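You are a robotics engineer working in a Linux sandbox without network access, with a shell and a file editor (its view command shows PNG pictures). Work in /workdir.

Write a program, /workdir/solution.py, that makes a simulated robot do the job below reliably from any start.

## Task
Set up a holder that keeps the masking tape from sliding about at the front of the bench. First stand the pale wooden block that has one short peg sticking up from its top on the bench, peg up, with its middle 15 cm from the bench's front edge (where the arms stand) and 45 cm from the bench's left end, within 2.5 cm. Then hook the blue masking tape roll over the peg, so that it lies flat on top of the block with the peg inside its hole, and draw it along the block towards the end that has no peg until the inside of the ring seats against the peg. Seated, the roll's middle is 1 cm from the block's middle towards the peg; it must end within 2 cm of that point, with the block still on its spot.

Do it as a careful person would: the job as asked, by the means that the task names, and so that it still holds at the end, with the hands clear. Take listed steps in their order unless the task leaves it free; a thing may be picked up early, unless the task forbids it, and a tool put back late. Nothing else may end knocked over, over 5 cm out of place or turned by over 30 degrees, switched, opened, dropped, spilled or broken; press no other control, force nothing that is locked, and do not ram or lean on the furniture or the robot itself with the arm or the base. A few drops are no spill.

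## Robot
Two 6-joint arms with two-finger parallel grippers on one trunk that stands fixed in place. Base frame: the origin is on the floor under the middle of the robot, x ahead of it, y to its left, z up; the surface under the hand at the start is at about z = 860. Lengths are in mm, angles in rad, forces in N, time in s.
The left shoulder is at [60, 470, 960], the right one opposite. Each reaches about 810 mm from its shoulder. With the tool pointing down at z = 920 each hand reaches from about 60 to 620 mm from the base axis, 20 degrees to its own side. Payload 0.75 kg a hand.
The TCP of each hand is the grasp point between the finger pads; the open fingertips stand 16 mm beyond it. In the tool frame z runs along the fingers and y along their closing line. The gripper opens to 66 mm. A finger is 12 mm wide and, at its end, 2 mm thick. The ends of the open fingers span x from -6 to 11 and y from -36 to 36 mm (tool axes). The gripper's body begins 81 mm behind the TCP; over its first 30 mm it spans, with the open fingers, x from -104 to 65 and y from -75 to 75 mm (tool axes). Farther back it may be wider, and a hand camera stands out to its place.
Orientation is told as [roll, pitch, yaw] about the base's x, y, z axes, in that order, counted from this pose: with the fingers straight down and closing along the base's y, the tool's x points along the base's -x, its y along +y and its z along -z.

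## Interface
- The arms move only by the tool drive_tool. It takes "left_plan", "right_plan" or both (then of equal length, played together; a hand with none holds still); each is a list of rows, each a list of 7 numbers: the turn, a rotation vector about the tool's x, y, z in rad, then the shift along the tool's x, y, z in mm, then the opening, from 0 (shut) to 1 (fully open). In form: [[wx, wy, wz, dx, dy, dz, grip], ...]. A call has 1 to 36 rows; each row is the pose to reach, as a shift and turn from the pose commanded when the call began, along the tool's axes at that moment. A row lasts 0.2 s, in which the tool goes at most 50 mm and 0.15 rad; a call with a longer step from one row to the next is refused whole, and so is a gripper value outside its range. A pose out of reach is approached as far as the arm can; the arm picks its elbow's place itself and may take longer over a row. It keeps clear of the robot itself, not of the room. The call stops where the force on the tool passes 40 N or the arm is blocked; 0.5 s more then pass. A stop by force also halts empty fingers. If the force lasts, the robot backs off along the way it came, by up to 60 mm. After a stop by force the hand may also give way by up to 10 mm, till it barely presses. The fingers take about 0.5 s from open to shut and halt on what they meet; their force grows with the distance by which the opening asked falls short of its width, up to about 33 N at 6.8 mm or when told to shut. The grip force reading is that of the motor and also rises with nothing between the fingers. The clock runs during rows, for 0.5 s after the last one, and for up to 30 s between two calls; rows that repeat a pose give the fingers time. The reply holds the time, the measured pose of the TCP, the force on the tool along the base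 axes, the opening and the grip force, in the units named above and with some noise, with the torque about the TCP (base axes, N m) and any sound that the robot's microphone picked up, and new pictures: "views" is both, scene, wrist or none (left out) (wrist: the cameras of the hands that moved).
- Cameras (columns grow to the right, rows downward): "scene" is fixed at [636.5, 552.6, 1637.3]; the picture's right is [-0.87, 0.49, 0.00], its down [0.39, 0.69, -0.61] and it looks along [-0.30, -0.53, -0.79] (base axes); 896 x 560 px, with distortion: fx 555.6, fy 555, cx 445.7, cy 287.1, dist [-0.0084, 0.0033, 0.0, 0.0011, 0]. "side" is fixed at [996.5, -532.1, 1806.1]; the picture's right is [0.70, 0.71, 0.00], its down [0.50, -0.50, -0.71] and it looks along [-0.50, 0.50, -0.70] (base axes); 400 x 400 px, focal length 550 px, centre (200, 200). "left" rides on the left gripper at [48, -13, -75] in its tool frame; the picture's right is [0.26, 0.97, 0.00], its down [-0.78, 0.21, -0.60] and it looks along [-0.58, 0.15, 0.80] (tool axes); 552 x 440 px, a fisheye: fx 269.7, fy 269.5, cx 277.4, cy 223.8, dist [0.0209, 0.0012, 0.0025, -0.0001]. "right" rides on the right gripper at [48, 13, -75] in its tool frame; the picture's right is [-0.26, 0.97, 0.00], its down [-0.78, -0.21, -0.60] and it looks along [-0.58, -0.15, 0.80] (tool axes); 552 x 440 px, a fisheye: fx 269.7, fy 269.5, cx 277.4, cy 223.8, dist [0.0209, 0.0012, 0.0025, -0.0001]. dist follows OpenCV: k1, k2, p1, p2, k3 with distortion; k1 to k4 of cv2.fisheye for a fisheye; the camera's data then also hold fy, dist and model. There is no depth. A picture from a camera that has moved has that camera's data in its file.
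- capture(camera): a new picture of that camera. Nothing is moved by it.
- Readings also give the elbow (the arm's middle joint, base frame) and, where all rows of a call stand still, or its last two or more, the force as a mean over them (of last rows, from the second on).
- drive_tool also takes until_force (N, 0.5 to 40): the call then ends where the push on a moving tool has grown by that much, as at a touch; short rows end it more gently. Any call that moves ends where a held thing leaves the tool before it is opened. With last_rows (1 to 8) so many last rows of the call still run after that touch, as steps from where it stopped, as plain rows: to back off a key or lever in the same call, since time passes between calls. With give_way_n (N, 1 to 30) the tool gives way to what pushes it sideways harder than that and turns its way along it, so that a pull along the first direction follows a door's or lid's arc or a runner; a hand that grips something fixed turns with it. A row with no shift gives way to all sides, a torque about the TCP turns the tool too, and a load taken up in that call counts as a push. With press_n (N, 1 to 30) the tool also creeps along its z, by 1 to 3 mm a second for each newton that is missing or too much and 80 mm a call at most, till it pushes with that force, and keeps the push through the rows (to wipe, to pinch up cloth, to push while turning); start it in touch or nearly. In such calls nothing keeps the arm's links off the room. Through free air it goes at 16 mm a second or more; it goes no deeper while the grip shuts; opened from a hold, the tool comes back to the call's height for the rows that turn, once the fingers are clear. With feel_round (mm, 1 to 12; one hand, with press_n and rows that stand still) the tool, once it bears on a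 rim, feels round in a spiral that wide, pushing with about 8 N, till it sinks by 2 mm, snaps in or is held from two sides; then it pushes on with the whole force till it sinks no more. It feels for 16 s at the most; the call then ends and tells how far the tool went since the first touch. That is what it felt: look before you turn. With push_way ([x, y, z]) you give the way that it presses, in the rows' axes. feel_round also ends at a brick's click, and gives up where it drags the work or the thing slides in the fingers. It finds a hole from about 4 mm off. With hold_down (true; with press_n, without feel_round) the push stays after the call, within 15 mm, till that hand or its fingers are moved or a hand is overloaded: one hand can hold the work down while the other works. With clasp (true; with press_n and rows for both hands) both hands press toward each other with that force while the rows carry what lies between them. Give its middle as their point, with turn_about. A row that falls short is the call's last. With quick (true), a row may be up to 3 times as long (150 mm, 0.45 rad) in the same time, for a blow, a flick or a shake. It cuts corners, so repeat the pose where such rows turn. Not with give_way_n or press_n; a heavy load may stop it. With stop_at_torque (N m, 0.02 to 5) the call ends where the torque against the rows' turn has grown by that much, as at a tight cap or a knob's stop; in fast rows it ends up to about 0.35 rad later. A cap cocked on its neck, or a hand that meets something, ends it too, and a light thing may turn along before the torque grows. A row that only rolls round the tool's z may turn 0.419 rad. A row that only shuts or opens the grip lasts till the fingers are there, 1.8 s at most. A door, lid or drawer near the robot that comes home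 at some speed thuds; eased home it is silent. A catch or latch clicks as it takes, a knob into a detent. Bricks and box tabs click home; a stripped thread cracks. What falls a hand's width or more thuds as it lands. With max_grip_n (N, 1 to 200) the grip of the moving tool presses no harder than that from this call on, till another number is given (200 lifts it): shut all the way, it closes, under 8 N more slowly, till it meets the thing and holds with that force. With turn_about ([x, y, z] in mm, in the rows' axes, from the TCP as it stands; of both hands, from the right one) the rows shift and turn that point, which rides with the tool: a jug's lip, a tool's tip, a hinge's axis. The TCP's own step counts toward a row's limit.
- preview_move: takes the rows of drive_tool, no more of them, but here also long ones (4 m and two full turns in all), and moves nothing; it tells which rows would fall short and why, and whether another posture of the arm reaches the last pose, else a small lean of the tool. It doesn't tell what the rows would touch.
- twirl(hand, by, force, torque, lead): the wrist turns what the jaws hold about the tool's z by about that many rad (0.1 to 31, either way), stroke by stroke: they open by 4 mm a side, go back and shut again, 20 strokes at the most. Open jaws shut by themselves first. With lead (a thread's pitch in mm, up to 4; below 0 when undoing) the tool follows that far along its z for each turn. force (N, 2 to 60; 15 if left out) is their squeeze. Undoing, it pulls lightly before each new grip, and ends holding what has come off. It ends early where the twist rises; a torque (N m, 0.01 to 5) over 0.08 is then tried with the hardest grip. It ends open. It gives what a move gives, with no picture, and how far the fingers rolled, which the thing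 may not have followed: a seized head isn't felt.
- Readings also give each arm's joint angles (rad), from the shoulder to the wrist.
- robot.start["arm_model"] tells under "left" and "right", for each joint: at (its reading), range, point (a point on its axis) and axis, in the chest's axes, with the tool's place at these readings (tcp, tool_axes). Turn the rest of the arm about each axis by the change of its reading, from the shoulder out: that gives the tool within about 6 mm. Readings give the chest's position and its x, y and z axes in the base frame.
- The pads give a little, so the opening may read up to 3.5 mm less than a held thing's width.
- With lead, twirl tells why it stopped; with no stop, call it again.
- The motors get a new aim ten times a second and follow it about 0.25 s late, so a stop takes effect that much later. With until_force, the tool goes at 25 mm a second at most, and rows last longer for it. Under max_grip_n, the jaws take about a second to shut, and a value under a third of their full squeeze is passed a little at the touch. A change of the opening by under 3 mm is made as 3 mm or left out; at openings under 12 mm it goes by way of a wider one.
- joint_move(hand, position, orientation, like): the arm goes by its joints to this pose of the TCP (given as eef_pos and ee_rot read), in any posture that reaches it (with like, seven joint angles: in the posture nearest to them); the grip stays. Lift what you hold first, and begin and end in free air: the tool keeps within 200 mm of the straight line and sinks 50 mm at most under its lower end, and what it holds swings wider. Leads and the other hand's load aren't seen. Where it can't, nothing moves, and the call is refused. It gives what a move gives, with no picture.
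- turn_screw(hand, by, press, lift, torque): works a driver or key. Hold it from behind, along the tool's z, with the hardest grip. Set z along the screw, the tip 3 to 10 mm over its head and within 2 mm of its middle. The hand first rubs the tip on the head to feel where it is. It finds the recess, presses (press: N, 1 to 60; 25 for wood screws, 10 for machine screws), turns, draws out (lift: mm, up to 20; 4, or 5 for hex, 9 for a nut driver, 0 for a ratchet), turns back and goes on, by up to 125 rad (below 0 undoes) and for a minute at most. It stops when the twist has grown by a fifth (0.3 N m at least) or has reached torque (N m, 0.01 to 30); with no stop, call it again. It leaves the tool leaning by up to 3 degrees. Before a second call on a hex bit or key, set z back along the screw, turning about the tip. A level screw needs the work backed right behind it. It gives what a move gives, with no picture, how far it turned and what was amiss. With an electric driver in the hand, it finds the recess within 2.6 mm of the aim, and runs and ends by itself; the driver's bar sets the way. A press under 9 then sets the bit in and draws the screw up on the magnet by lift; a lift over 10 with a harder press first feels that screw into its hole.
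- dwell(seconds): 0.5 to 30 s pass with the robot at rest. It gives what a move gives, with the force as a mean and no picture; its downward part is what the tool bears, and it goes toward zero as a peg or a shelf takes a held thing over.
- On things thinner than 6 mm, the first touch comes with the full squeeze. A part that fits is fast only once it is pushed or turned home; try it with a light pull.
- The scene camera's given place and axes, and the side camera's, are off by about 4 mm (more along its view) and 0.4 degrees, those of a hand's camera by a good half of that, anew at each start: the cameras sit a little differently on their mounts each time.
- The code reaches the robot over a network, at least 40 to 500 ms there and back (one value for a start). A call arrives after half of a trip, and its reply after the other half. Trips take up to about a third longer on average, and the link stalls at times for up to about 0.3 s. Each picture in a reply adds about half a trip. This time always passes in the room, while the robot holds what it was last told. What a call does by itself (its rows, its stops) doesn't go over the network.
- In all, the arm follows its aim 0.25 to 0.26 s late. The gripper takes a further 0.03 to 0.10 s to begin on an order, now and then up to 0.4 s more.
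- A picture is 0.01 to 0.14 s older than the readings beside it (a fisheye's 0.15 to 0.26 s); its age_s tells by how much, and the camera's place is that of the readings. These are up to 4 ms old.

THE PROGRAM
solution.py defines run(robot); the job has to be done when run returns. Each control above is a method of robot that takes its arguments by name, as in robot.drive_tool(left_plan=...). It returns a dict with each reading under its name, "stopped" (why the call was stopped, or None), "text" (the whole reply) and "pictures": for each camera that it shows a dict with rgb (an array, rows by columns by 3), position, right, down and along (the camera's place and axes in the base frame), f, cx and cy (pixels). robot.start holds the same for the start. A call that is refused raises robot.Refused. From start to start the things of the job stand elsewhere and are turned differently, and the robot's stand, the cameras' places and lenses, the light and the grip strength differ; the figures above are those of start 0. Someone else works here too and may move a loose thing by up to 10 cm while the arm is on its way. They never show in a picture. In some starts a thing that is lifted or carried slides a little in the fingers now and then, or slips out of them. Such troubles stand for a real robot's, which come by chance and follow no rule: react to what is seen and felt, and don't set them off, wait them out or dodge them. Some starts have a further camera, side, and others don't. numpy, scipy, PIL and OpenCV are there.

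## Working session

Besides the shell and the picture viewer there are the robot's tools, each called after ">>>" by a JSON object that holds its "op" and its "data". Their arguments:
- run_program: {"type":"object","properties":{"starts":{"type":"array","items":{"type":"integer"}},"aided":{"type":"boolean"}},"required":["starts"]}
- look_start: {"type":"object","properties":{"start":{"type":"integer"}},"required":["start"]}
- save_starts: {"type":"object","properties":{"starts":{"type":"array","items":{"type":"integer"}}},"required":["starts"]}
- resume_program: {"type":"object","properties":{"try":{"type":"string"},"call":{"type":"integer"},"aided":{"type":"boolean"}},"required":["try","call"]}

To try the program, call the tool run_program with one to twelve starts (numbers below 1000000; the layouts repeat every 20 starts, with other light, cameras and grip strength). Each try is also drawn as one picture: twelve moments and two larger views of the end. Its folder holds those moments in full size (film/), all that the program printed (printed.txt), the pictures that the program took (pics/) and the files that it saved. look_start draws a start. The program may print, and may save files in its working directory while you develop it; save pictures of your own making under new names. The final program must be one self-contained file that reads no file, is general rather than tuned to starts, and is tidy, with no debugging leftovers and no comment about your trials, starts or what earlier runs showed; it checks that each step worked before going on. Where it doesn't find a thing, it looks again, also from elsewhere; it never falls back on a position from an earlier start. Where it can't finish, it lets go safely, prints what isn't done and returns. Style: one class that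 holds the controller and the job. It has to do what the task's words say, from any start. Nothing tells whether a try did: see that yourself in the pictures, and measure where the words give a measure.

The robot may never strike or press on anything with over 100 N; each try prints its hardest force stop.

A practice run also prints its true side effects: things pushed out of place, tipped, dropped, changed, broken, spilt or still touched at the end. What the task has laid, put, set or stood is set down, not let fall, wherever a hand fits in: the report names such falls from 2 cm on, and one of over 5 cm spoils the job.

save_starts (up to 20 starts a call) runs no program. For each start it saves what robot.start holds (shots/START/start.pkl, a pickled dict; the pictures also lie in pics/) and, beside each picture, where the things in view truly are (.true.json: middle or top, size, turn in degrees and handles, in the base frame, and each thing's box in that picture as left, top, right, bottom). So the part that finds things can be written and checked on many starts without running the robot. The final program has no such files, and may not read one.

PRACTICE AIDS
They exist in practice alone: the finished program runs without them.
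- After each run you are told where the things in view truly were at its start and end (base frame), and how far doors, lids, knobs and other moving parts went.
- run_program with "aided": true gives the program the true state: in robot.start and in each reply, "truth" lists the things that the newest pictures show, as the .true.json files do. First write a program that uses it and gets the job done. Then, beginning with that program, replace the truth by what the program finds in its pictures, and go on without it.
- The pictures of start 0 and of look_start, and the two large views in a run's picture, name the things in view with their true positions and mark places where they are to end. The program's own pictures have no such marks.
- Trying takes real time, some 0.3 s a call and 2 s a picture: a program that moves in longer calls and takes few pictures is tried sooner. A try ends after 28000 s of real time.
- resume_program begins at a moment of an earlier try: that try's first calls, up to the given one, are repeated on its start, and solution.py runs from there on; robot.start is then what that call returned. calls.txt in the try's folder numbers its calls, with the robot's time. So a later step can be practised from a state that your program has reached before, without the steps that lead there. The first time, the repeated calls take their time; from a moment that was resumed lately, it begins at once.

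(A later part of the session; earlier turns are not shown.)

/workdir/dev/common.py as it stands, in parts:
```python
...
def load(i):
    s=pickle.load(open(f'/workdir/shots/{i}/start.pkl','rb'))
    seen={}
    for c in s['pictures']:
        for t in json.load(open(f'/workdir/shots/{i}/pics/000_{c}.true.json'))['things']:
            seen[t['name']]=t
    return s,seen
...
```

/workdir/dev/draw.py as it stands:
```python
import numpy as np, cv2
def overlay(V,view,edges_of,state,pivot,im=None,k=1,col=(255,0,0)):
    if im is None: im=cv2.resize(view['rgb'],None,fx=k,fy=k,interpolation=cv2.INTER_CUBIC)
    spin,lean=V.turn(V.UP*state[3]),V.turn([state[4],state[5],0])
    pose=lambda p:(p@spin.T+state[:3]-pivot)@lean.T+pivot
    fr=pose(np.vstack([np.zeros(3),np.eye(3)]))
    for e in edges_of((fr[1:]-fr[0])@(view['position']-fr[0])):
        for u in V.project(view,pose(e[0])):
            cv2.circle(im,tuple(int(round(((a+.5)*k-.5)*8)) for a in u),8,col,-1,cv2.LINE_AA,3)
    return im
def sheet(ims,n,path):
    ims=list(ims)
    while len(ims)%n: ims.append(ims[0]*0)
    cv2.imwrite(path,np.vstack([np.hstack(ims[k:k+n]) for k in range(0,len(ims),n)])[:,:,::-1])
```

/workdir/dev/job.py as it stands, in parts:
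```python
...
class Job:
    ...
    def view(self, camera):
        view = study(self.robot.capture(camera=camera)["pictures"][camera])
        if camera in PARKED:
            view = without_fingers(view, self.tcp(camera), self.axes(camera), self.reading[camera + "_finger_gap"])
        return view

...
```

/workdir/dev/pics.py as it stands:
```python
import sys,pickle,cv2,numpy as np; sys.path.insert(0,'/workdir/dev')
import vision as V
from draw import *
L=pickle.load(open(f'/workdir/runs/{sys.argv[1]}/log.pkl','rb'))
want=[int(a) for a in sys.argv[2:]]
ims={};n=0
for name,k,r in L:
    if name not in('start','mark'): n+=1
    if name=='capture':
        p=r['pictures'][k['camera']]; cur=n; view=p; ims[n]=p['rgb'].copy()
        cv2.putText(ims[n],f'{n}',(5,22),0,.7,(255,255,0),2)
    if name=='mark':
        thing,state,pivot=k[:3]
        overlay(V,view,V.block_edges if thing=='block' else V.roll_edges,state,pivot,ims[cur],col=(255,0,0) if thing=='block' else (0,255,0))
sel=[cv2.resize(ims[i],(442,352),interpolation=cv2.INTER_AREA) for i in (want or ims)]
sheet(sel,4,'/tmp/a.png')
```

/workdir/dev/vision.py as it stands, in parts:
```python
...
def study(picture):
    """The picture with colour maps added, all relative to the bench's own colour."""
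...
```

```bash
cd /workdir && head -72 runs/004_start1/printed.txt | cut -c1-200; python3 dev/pics.py 004_start1 $(grep '#' runs/004_start1/printed.txt | awk '{print $2}' | sed -n '2p;3p;5p;6p;8p;11p;12p;16p;18p;21p;23p;24p;25p;31p;34p;35p')
```

```text
  # 3 scene rail [354.0, -218.0, 880.0] y-90.0 t0 tape [436.0, 247.0, 872.0] y-89.0 t0
survey 1.0 0.97 [ 358. -211.] -90 0.78 1.0 [443. 258.]
spot [425.03320159  61.52360816 860.        ]
move_block right (np.float64(1.0), np.float64(-0.5235987755982988)) [425.  62. 860.]
  # 6 right rail [354.0, -218.0, 880.0] y-90.0 t0 tape [436.0, 247.0, 872.0] y-89.0 t0
  see block 0.97 1.00 1.00 [ 350.  -220.5  857.1] [-92.9   2.3   4.7]
  # 8 right rail [354.0, -218.0, 880.0] y-90.0 t0 tape [436.0, 247.0, 872.0] y-89.0 t0
  see block 0.81 1.00 0.85 [ 355.  -219.6  858.6] [-93.6   2.9   6.1]
  # 11 right rail [354.0, -218.0, 880.0] y-90.0 t0 tape [436.0, 247.0, 872.0] y-89.0 t0
  see block 0.83 1.00 0.87 [ 355.7 -218.5  861.1] [-93.3   3.    6.6]
lower True [ 0.  -0.6 -0.5]
  # 17 right rail [354.0, -218.0, 880.0] y-90.0 t0 tape [436.0, 247.0, 872.0] y-89.0 t0
gap 49.5
  # 21 right rail [351.0, -219.0, 914.0] y-90.0 t1 tape [436.0, 247.0, 872.0] y-89.0 t0
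  # 24 right rail [411.0, 63.0, 919.0] y-91.0 t3 tape [436.0, 247.0, 872.0] y-89.0 t0
   set_down [ 0.2 -0.3  0.3] 0.0
   set_down [ 0.5  0.2 -0.7] 2.0
   set_down [ 0.6  0.6 -3.3] 0.0
   set_down [ 0.9  1.1 -4.9] 0.0
   set_down [ 1.1  1.5 -4.9] 3.0
   set_down [ 1.4  2.2 -5. ] 5.9
   set_down [ 2.   2.9 -5.2] 8.7
  # 37 right rail [412.0, 65.0, 880.0] y-91.0 t0 tape [436.0, 247.0, 872.0] y-89.0 t0
  # 39 right rail [412.0, 65.0, 880.0] y-91.0 t0 tape [436.0, 247.0, 872.0] y-89.0 t0
  # 42 right rail [412.0, 65.0, 880.0] y-91.0 t0 tape [436.0, 247.0, 872.0] y-89.0 t0
  # 45 scene rail [412.0, 65.0, 880.0] y-91.0 t0 tape [436.0, 247.0, 872.0] y-89.0 t0
survey 1.0 0.99 [418.  74.] -91 0.78 1.0 [443. 258.]
move_block left (np.float64(1.0), np.float64(-0.2617993877991494)) [425.  62. 860.]
  # 47 left rail [412.0, 65.0, 880.0] y-91.0 t0 tape [436.0, 247.0, 872.0] y-89.0 t0
  see block 0.97 1.00 1.00 [411.4  58.5 855.6] [-92.2   0.1  -2.7]
  # 50 left rail [412.0, 65.0, 880.0] y-91.0 t0 tape [436.0, 247.0, 872.0] y-89.0 t0
  see block 1.00 1.00 1.00 [408.6  59.  855.2] [-92.9   0.3  -3.6]
lower True [-1.2 -0.1 -0.1]
  # 56 left rail [412.0, 65.0, 880.0] y-91.0 t0 tape [436.0, 247.0, 872.0] y-89.0 t0
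gap 49.5
  # 61 left rail [411.0, 63.0, 918.0] y-91.0 t0 tape [436.0, 247.0, 872.0] y-89.0 t0
  # 64 left rail [421.0, 52.0, 914.0] y-89.0 t0 tape [436.0, 247.0, 872.0] y-89.0 t0
   set_down [ 0.7 -0.8  0.7] 0.0
   set_down [ 0.8 -0.7 -0.1] 2.2
   set_down [ 1.  -0.9 -0.2] 5.1
   set_down [ 1.3 -1.7 -0.4] 7.9
  # 74 left rail [422.0, 50.0, 880.0] y-90.0 t0 tape [436.0, 247.0, 872.0] y-89.0 t0
  # 76 left rail [422.0, 50.0, 880.0] y-90.0 t0 tape [436.0, 247.0, 872.0] y-89.0 t0
  # 79 left rail [422.0, 50.0, 880.0] y-90.0 t0 tape [436.0, 247.0, 872.0] y-89.0 t0
  # 82 scene rail [422.0, 50.0, 880.0] y-90.0 t0 tape [436.0, 247.0, 872.0] y-89.0 t0
survey 1.0 0.97 [427.  59.] -90 0.78 1.0 [443. 258.]
hook tilt 14.999999999999998
  # 85 left rail [422.0, 50.0, 880.0] y-90.0 t0 tape [436.0, 247.0, 872.0] y-89.0 t0
  see roll 0.70 0.80 0.96 [432.9 243.7 856.4] [-0.  -0.9 -2.4]
  # 88 left rail [422.0, 50.0, 880.0] y-90.0 t0 tape [436.0, 247.0, 872.0] y-89.0 t0
  see roll 0.69 0.77 0.94 [430.8 238.  858.8] [-0.   0.2 -2.8]
  # 91 left rail [422.0, 50.0, 880.0] y-90.0 t0 tape [436.0, 247.0, 872.0] y-89.0 t0
  see roll 0.71 0.78 0.94 [431.6 237.4 859.3] [ 0.  -0.  -2.7]
lower True [-0.3  0.5  0.6]
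  # 97 left rail [422.0, 50.0, 880.0] y-90.0 t0 tape [436.0, 247.0, 872.0] y-89.0 t0
  see roll 0.60 0.70 0.95 [430.6 235.8 859.3] [-0.   0.4 -2.7]
gap 18.0
  # 99 left rail [422.0, 50.0, 880.0] y-90.0 t0 tape [438.0, 252.0, 873.0] y-85.0 t0
  see roll 0.57 0.48 0.97 [433.8 239.7 859.2] [-0.   0.2 -2.4]
  # 102 left rail [422.0, 50.0, 880.0] y-90.0 t0 tape [437.0, 252.0, 909.0] y-85.0 t1
  see roll 0.57 0.48 1.00 [432.5 240.7 895.4] [-0.   0.1 -3.1]
  # 106 left rail [422.0, 50.0, 880.0] y-90.0 t0 tape [429.0, 27.0, 943.0] y-116.0 t5
  see roll 0.39 0.51 1.00 [420.   16.5 928.3] [-0.  -0.1 -8. ]
  see block 0.47 0.56 0.65 [416.   41.1 857.3] [-92.4  -0.1  -3.5]
  ring on block [29.1  5.2 72.3] [-0.1 -5.3]
  # 111 left rail [422.0, 50.0, 880.0] y-90.0 t0 tape [422.0, 28.0, 941.0] y-115.0 t5
  see roll 0.41 0.52 1.00 [413.3  17.5 926.4] [-0.  -0.1 -8.1]
  see block 0.48 0.51 0.66 [415.   39.3 858.7] [-92.5   0.9  -3.8]
  ring on block [28.  -1.4 70.4] [-0.1 -5.3]
  # 116 left rail [422.0, 50.0, 880.0] y-90.0 t0 tape [424.0, 28.0, 938.0] y-115.0 t5
  see roll 0.40 0.51 1.00 [414.3  17.8 923.3] [-0.  -0.3 -8.3]
  see block 0.48 0.48 0.65 [415.5  40.8 857.7] [-92.6  -0.   -3.2]
```

View /tmp/a.png

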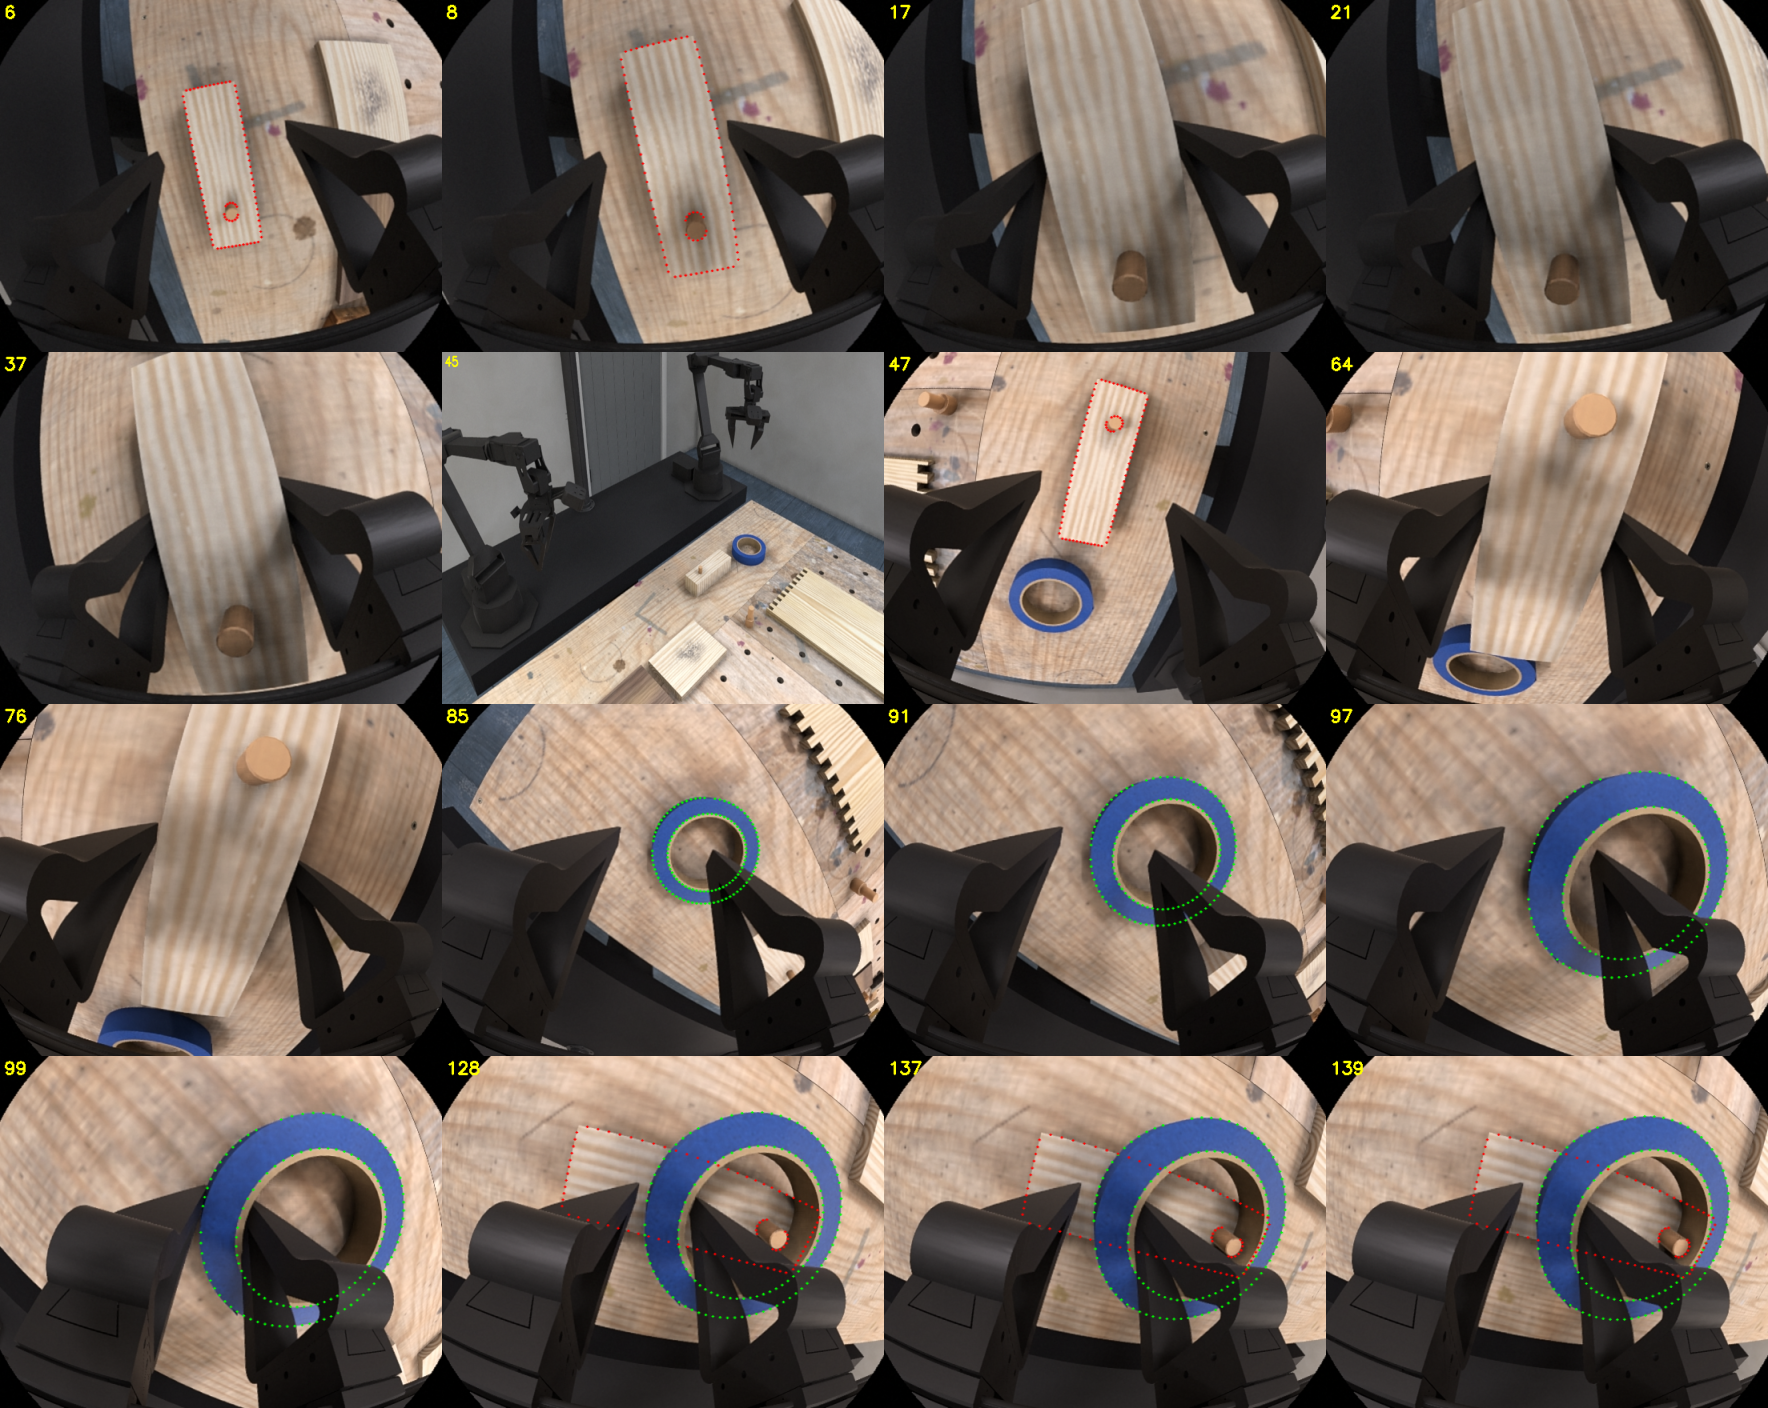

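```bash
cd /workdir && cat > dev/t4.py <<'EOF'
import sys,pickle,cv2,numpy as np; sys.path.insert(0,'/workdir/dev')
import vision as V
from draw import *
L=pickle.load(open(f'/workdir/runs/{sys.argv[1]}/log.pkl','rb'))
want=[int(a) for a in sys.argv[2:]]
n=0;ims=[]
for name,k,r in L:
    if name not in('start','mark'): n+=1
    if name=='capture' and n in want:
        p=r['pictures'][k['camera']]; v=V.study(p)
        f=np.log(cv2.GaussianBlur(p['rgb'].astype(np.float32),(0,0),1.5)+4); rg=f[...,0]-f[...,1]; gb=f[...,1]-f[...,2]; pk=rg-.6*gb
        g=lambda a,c,s: np.repeat(np.clip(128+(a-c)/s*128,0,255)[...,None],3,2).astype(np.uint8)
        ims+=[p['rgb'].copy(),g(v['pale'],1,.8),g(pk,np.median(pk[v['wood']>.6]),.06)]
    if name=='mark' and n in want and k[0]=='block':
        overlay(V,v,V.block_edges,k[1],k[2],ims[-3])
sheet(ims,3,'/tmp/a.png')
EOF
python3 dev/t4.py 004_start1 11 111 142; sed -n 73,84p runs/004_start1/printed.txt
```

```text
  ring on block [27.8 -0.2 67.5] [-0.3 -5.6]
   set_down [ 0.4 -0.1  4.4] 2.7
   set_down [ 0.8 -0.7  3.7] 5.0
   set_down [ 1.1 -0.8  3.3] 7.6
  # 126 left rail [422.0, 50.0, 880.0] y-90.0 t0 tape [424.0, 29.0, 913.0] y-115.0 t2
  see roll 0.41 0.48 1.00 [416.1  18.4 899.4] [-0.  -0.1 -4.6]
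  see block 0.57 0.38 0.91 [415.4  40.2 859.2] [-92.7   0.   -2.9]
  ring on block [21.8  2.7 40.4] [-0.2 -1.7]
  # 128 left rail [422.0, 50.0, 880.0] y-90.0 t0 tape [424.0, 29.0, 912.0] y-115.0 t0
  see roll 0.57 0.55 1.00 [416.8  18.1 898.7] [-0.   0.2 -3.2]
  see block 0.58 0.36 0.94 [415.3  40.4 858.9] [-92.8  -0.6  -3.4]
  ring on block [21.8  2.4 39.2] [0.8 0.2]
```

View /tmp/a.png

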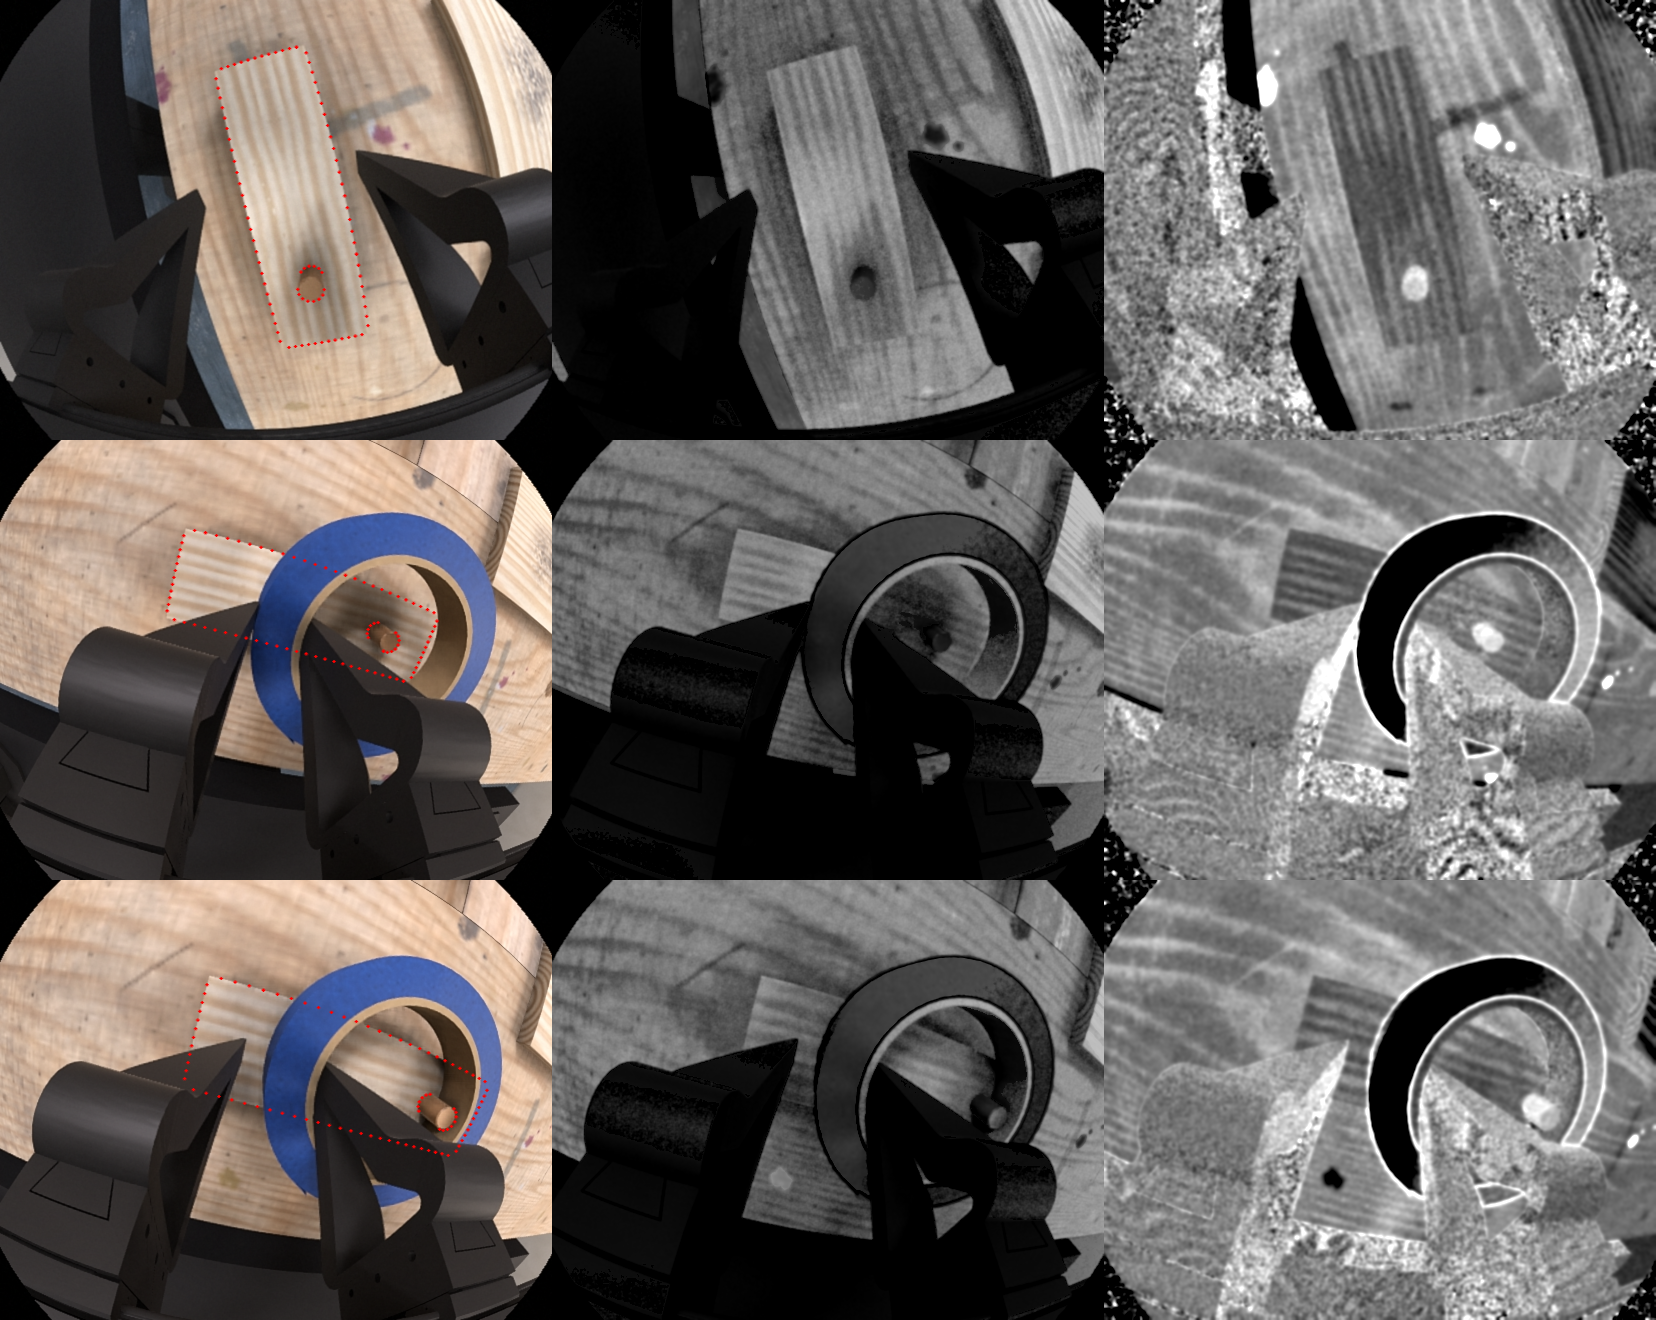

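```bash
cd /workdir; ls; ls dev runs; cat dev/vision.py
```

```text
dev
pics
runs
shots
solution.py
start0
dev:
common.py
draw.py
job.py
lag.py
pics.py
shim.py
t1.py
t2.py
t3.py
t4.py
vision.py

runs:
002_start0
003_start1
004_start1
import cv2
import numpy as np
from scipy.spatial.transform import Rotation

# The things of the job (mm).
BENCH_Z = 860.0
BLOCK_LENGTH, BLOCK_WIDTH, BLOCK_HEIGHT = 160.0, 50.0, 40.0
PEG_OFFSET, PEG_RADIUS, PEG_HEIGHT = 40.0, 6.0, 18.0
ROLL_RADIUS, CORE_RADIUS, HOLE_RADIUS, ROLL_HEIGHT = 56.0, 41.0, 38.0, 25.0
UP = np.array([0.0, 0.0, 1.0])


def turn(rotvec):
    return Rotation.from_rotvec(rotvec).as_matrix()


def heading(yaw):
    return np.array([np.cos(yaw), np.sin(yaw), 0.0])


def project(view, points):
    """Pixel positions of base-frame points; those behind the lens land outside the picture."""
    axes = np.array([view["right"], view["down"], view["along"]])
    x, y, z = np.moveaxis((points - view["position"]) @ axes.T, -1, 0)
    k = view.get("dist")
    if view.get("model") == "fisheye":
        side = np.hypot(x, y) + 1e-9
        angle = np.arctan2(side, z)
        bent = angle * np.polyval([k[3], k[2], k[1], k[0], 1.0], angle ** 2)
        x, y = x * bent / side, y * bent / side
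    else:
        depth = np.maximum(z, 1e-3)
        x, y = np.clip(x / depth, -2, 2), np.clip(y / depth, -2, 2)
        if k is not None:
            r2 = x * x + y * y
            gain = np.polyval([k[4], k[1], k[0], 1.0], r2)
            x, y = (x * gain + 2 * k[2] * x * y + k[3] * (r2 + 2 * x * x),
                    y * gain + 2 * k[3] * x * y + k[2] * (r2 + 2 * y * y))
    return np.stack([view["f"] * x + view["cx"], view.get("fy", view["f"]) * y + view["cy"]], -1)


def sample(image, pixels):
    pixels = pixels.astype(np.float32)
    return cv2.remap(image, pixels[..., 0], pixels[..., 1], cv2.INTER_LINEAR)


def level_grid(centre, half, step):
    """Points of a level square about centre; rows run along x, columns along y."""
    span = np.arange(-half, half + 1e-6, step)
    x, y = np.meshgrid(span, span, indexing="ij")
    return centre + np.stack([x, y, np.zeros_like(x)], -1)


def study(picture):
    """The picture with colour maps added, all relative to the bench's own colour."""
    rgb = cv2.GaussianBlur(picture["rgb"].astype(np.float32), (0, 0), 0.7) + 4
    spots = sample(rgb, project(picture, level_grid(np.array([500.0, 0.0, BENCH_Z]), 400, 8)))
    spots = spots.reshape(-1, 3)
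    spots = spots[spots[:, 0] > 0] if (spots[:, 0] > 0).sum() > 50 else rgb.reshape(-1, 3)
    bright = spots[spots[:, 0] >= 0.7 * np.percentile(spots[:, 0], 90)]
    rgb /= np.median(bright, axis=0)
    red, green, blue = np.moveaxis(rgb, -1, 0)
    dark = rgb.max(-1) < 0.33
    warmth = np.clip(np.log(red / blue), -0.15, 0.6) * ~dark
    # This mix of the colours hides the grain and tells the block's wood from the bench's.
    pinkness = np.clip(np.log(red / green) - 0.6 * np.log(green / blue), -0.04, 0.04) * ~dark
    return dict(picture, dark=dark, clear=np.ones_like(red), orange=warmth, blue=blue - red,
                pale=green + 0.8 * np.minimum(warmth, 0.15) - 6.0 * pinkness,
                tape=np.clip((np.log(blue / green) - 0.45) / 0.2, 0, 1) * ~dark,
                wood=np.clip(red - 1.5 * np.maximum(blue - red, 0), 0, 1.1))


def cover(view, hulls, margin):
    """Mask of the picture that the convex hulls of these point sets cover, grown by margin."""
    mask = np.zeros(view["dark"].shape, np.uint8)
    for points in hulls:
        cv2.fillConvexPoly(mask, cv2.convexHull(project(view, points).round().astype(np.int32)), 1)
    return cv2.dilate(mask, np.ones((2 * margin + 1,) * 2, np.uint8)) > 0


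def without_roll(view, foot, lean):
    """The view with whatever lies behind the roll's wall marked as hidden."""
    circle = np.array([heading(angle) for angle in np.linspace(0, 2 * np.pi, 48)])

    def rim(radius, height):
        return foot + (radius * circle + UP * height) @ lean.T

    body = cover(view, [np.vstack([rim(ROLL_RADIUS + 1, 0), rim(ROLL_RADIUS + 1, ROLL_HEIGHT)])], 1)
    hole = cover(view, [rim(HOLE_RADIUS - 1, 0)], 0) & cover(view, [rim(HOLE_RADIUS - 1, ROLL_HEIGHT)], 0)
    return dict(view, clear=view["clear"] * ~(body & ~hole))


def without_fingers(view, tcp, axes, gap):
    """A hand's view with its own fingers and the dark corners of the lens marked as hidden."""
    fingers = []
    for side in (-1, 1):
        tip = np.array([[x, side * (gap / 2 + y), 16] for x in (-6, 11) for y in (0, 3)])
        root = np.array([[x, side * (gap / 2 + y), -75] for x in (-30, 25) for y in (-5, 45)])
        fingers.append(tcp + np.linspace(tip, root, 8).reshape(-1, 3) @ axes.T)
    rows, columns = np.indices(view["dark"].shape)
    corners = np.hypot(columns - view["cx"], rows - view["cy"]) > 1.08 * view["f"]
    hidden = cover(view, fingers, 14) & (view["dark"] | (view["wood"] < 0.33) & (view["blue"] < 0.2))
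    return dict(view, clear=1 - cv2.dilate(np.float32(hidden | corners), np.ones((5, 5), np.uint8)))


def disc(outer, inner, step):
    span = np.arange(-round(outer / step), round(outer / step) + 1) * step
    radius = np.hypot(*np.meshgrid(span, span))
    kernel = ((radius <= outer) & (radius >= inner)).astype(np.float32)
    return kernel / kernel.sum()


def search_block(view, near, radius):
    """Best guess (score, foot point, yaw towards the peg) for a pale top with an orange peg."""
    step = 2.5
    grid = level_grid(np.array([near[0], near[1], BENCH_Z + BLOCK_HEIGHT]), radius + 100, step)
    pixels, peg_pixels = project(view, grid), project(view, grid + UP * PEG_HEIGHT / 2)
    clear = sample(view["clear"], pixels)
    peg_clear = sample(view["clear"], peg_pixels)
    orange = sample(view["orange"], peg_pixels) * peg_clear
    peg = (cv2.filter2D(orange, -1, disc(5, 0, step))
           - 2 * np.maximum(cv2.filter2D(orange, -1, disc(22, 13, step)) - 0.02, 0))
    peg = cv2.dilate(np.clip(peg / 0.25, 0, 1), np.ones((3, 3), np.uint8))
    layers = np.dstack([sample(view["pale"], pixels) * clear, clear, peg]).astype(np.float32)
    size = len(grid)
    middle = (size - 1) / 2

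    def shifted(image, along, across):
        return np.roll(image, (-round(along / step), -round(across / step)), (0, 1))

    def contrast(turned, window, offset):
        """How much paler the strip on the near side of each point is than that on its far side."""
        strip = cv2.blur(turned[..., :2], window)
        mean = strip[..., 0] / (strip[..., 1] + 1e-3)
        before, after = -np.array(offset), np.array(offset)
        seen = np.minimum(shifted(strip[..., 1], *before), shifted(strip[..., 1], *after))
        return np.clip((shifted(mean, *before) - shifted(mean, *after)) / 0.15, -1, 1) * seen

    best = (-np.inf, None, None)
    for yaw in np.radians(np.arange(0, 180, 3)):
        warp = cv2.getRotationMatrix2D((middle, middle), -np.degrees(yaw), 1.0)
        turned = cv2.warpAffine(layers, warp, (size, size))
        sides, ends = contrast(turned, (3, 19), (0, 5)), contrast(turned, (17, 5), (7.5, 0))
        outline = sum(sign * shifted(sides, along, sign * BLOCK_WIDTH / 2)
                      for along in (-50, 0, 50) for sign in (-1, 1))
        outline += sum(1.5 * sign * shifted(ends, sign * BLOCK_LENGTH / 2, 0) for sign in (-1, 1))
        for sign in (-1, 1):
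            score = (outline + 5 * shifted(turned[..., 2], sign * PEG_OFFSET, 0)) / 14
            score[np.hypot(*(np.indices(score.shape) - middle)) * step > radius] = -1
            row, column = np.unravel_index(np.argmax(score), score.shape)
            if score[row, column] > best[0]:
                offset = turn(UP * yaw) @ [(row - middle) * step, (column - middle) * step, 0]
                best = (float(score[row, column]), np.array([near[0], near[1], BENCH_Z]) + offset,
                        yaw if sign > 0 else yaw - np.pi)
    return best


def search_roll(view, near, radius):
    """Best guess (score, foot point) for a flat blue ring whose foot is at near's height."""
    step = 2.0
    grid = level_grid(near + UP * ROLL_HEIGHT, radius + 80, step)
    tape = sample(view["tape"] * view["clear"], project(view, grid))
    score = (cv2.filter2D(tape, -1, disc(ROLL_RADIUS, CORE_RADIUS, step))
             - cv2.filter2D(tape, -1, disc(CORE_RADIUS - 3, 0, step)))
    score[np.linalg.norm((grid - near)[..., :2], axis=-1) > radius] = -1
    at = np.unravel_index(np.argmax(score), score.shape)
    return float(score[at]), grid[at] - UP * ROLL_HEIGHT


def straight_edge(start, end, outward, colour, count):
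    """Edge samples: (points, tangents, outward directions, colour map that falls outward)."""
    points = np.linspace(start, end, count)
    along = (points[-1] - points[0]) / np.linalg.norm(points[-1] - points[0])
    return points, np.tile(along, (count, 1)), np.tile(outward, (count, 1)), colour


def round_edge(foot, radius, height, eye, colour, count, sign=1):
    """The silhouette of an upright cylinder as seen from eye; sign -1 for a hole's rim."""
    angle = np.linspace(0, 2 * np.pi, count, endpoint=False)
    outward = np.stack([np.cos(angle), np.sin(angle), np.zeros(count)], -1)
    facing = outward @ (eye - foot) > radius
    points = foot + radius * outward + np.outer(~facing, UP) * height
    return points, np.cross(UP, outward), sign * outward, colour


def block_edges(eye):
    a, b, h = BLOCK_LENGTH / 2, BLOCK_WIDTH / 2, BLOCK_HEIGHT
    edges = [straight_edge([5 - a, s * b, h], [a - 5, s * b, h], [0, s, 0], "pale", 26) for s in (-1, 1)]
    edges += [straight_edge([s * a, 4 - b, h], [s * a, b - 4, h], [s, 0, 0], "pale", 12) for s in (-1, 1)]
    return edges + [round_edge(np.array([PEG_OFFSET, 0, h]), PEG_RADIUS, PEG_HEIGHT, eye, "orange", 14)]


def roll_edges(eye):
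    return [round_edge(np.zeros(3), ROLL_RADIUS, ROLL_HEIGHT, eye, "blue", 72),
            round_edge(UP * ROLL_HEIGHT, CORE_RADIUS, 0, eye, "blue", 60, -1)]


def trace_edges(view, edges, pose, reach):
    """For each edge sample: where the picture shows the edge, its normal there and a weight."""
    found, normals, weights, visible = [], [], [], []
    for points, along, outward, colour in edges:
        at = project(view, pose(points))
        tangent = project(view, pose(points + along)) - at
        scale = np.linalg.norm(tangent, axis=1, keepdims=True) + 1e-6
        tangent /= scale
        normal = tangent[:, ::-1] * [1, -1]
        normal *= np.sign(np.sum(normal * (project(view, pose(points + outward)) - at), 1))[:, None]
        span = np.clip(reach * scale, 2.0, 30.0)
        blur = np.clip(span / 4, 0.9, 4.0)
        offsets = np.linspace(-1, 1, 41) * span
        slope, seen = 0.0, 1.0
        for slide in (-2, -1, 0, 1, 2):
            for gap in (-1.5, -0.6, 0.6, 1.5):
                pixels = ((at + tangent * slide * np.maximum(0.6 * scale, 1))[:, None]
                          + normal[:, None] * (offsets + gap * blur)[..., None])
                slope = slope - np.sign(gap) * sample(view[colour], pixels) / 10
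                seen = np.minimum(seen, sample(view["clear"], pixels))
        slope = np.minimum(slope, 1.0) * (seen > 0.5)
        peak = np.argmax(slope * (1 - 0.3 * np.linspace(-1, 1, 41) ** 2), axis=1)
        rows = np.arange(len(at))
        near_peak = np.abs(offsets - offsets[rows, peak][:, None]) <= blur
        mass = np.maximum(slope - 0.7 * slope[rows, peak][:, None], 0) * near_peak + 1e-9 * near_peak
        found.append(at + normal * (np.sum(mass * offsets, 1) / mass.sum(1))[:, None])
        normals.append(normal)
        visible.append(seen[:, 20] > 0.5)
        weights.append(np.clip(slope[rows, peak] / 0.1, 0, 1) * visible[-1])
    return [np.concatenate(part) for part in (found, normals, weights, visible)]


def fit_shape(view, edges_of, guess, slack, pivot, reaches=(9, 6, 4, 2.5, 2)):
    """Fit [x, y, z, yaw, lean about x, lean about y] of a shape's foot point to the picture.

    The lean turns the whole shape about pivot, and slack says how far each number may stray from
    the guess. Also returns the shares of the outline that are in view and that match.
    """
    def posed(state):
        spin, lean = turn(UP * state[3]), turn([state[4], state[5], 0])
        return lambda points: (points @ spin.T + state[:3] - pivot) @ lean.T + pivot

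    guess = np.array(guess, float)
    state = guess.copy()
    nudges = np.diag([0.05, 0.05, 0.05, 5e-4, 5e-4, 5e-4])
    for reach in reaches:
        frame = posed(state)(np.vstack([np.zeros(3), np.eye(3)]))
        edges = edges_of((frame[1:] - frame[0]) @ (view["position"] - frame[0]))
        points = np.vstack([edge[0] for edge in edges])
        found, normals, weights, visible = trace_edges(view, edges, posed(state), reach)

        def misses(trial):
            return np.sum((project(view, posed(trial)(points)) - found) * normals, 1)

        for softness in (reach, 0.6 * reach, 0.4 * reach, 0.4 * reach):
            miss = misses(state)
            slopes = np.stack([(misses(state + n) - miss) / n.sum() for n in nudges], 1)
            trust = weights / (1 + (miss / softness) ** 2) / (2 * softness) ** 2
            prior = 1 / np.square(slack)
            state = state - np.linalg.solve(slopes.T @ (slopes * trust[:, None]) + np.diag(prior),
                                            slopes.T @ (trust * miss) + prior * (state - guess))
    matched = weights * (np.abs(misses(state)) < 1.3)
    return state, visible.mean(), matched.sum() / max(visible.sum(), 1)


def find_bench_edge(view, middle, outward_yaws, half_length, depth):
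    """The bench's edge within depth of middle: (a point on it, yaw of its outward normal) or None."""
    step = 2.0
    along, across = np.meshgrid(np.arange(-half_length, half_length, step),
                                np.arange(-depth, depth, step), indexing="ij")
    best = (0.0, None, None)
    for yaw in outward_yaws:
        grid = middle + along[..., None] * heading(yaw + np.pi / 2) + across[..., None] * heading(yaw)
        pixels = project(view, grid)
        seen = cv2.erode(sample(view["clear"], pixels), np.ones((1, 11), np.uint8)) > 0.9
        wood = cv2.blur(sample(view["wood"], pixels), (3, 1))
        inside, outside = np.roll(wood, 2, 1), np.roll(wood, -2, 1)
        votes = np.clip((inside - outside) / (inside + 0.3), 0, 0.6) * (inside > 0.4) * seen
        votes[:, :6] = votes[:, -6:] = 0
        score = votes.sum(0) / (seen.sum(0) + 10)
        column = np.argmax(score)
        if score[column] > best[0]:
            best = (score[column], grid[votes[:, column] > 0.25, column], yaw)
    score, points, yaw = best
    if score < 0.3 or len(points) * step < 50:
        return None
    centre = points.mean(0)
    offsets = (points - centre) @ turn(UP * yaw)
    edge = (offsets, np.tile([0, 1, 0], (len(points), 1)), np.tile([1, 0, 0], (len(points), 1)), "wood")
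    yaw_slack = 0.03 if len(outward_yaws) > 1 else 1e-4
    state, _, _ = fit_shape(view, lambda eye: [edge], [*centre, yaw, 0, 0],
                            [10, 10, 0.01, yaw_slack, 1e-4, 1e-4], centre, (4, 3, 2))
    return state[:3], state[3]
```

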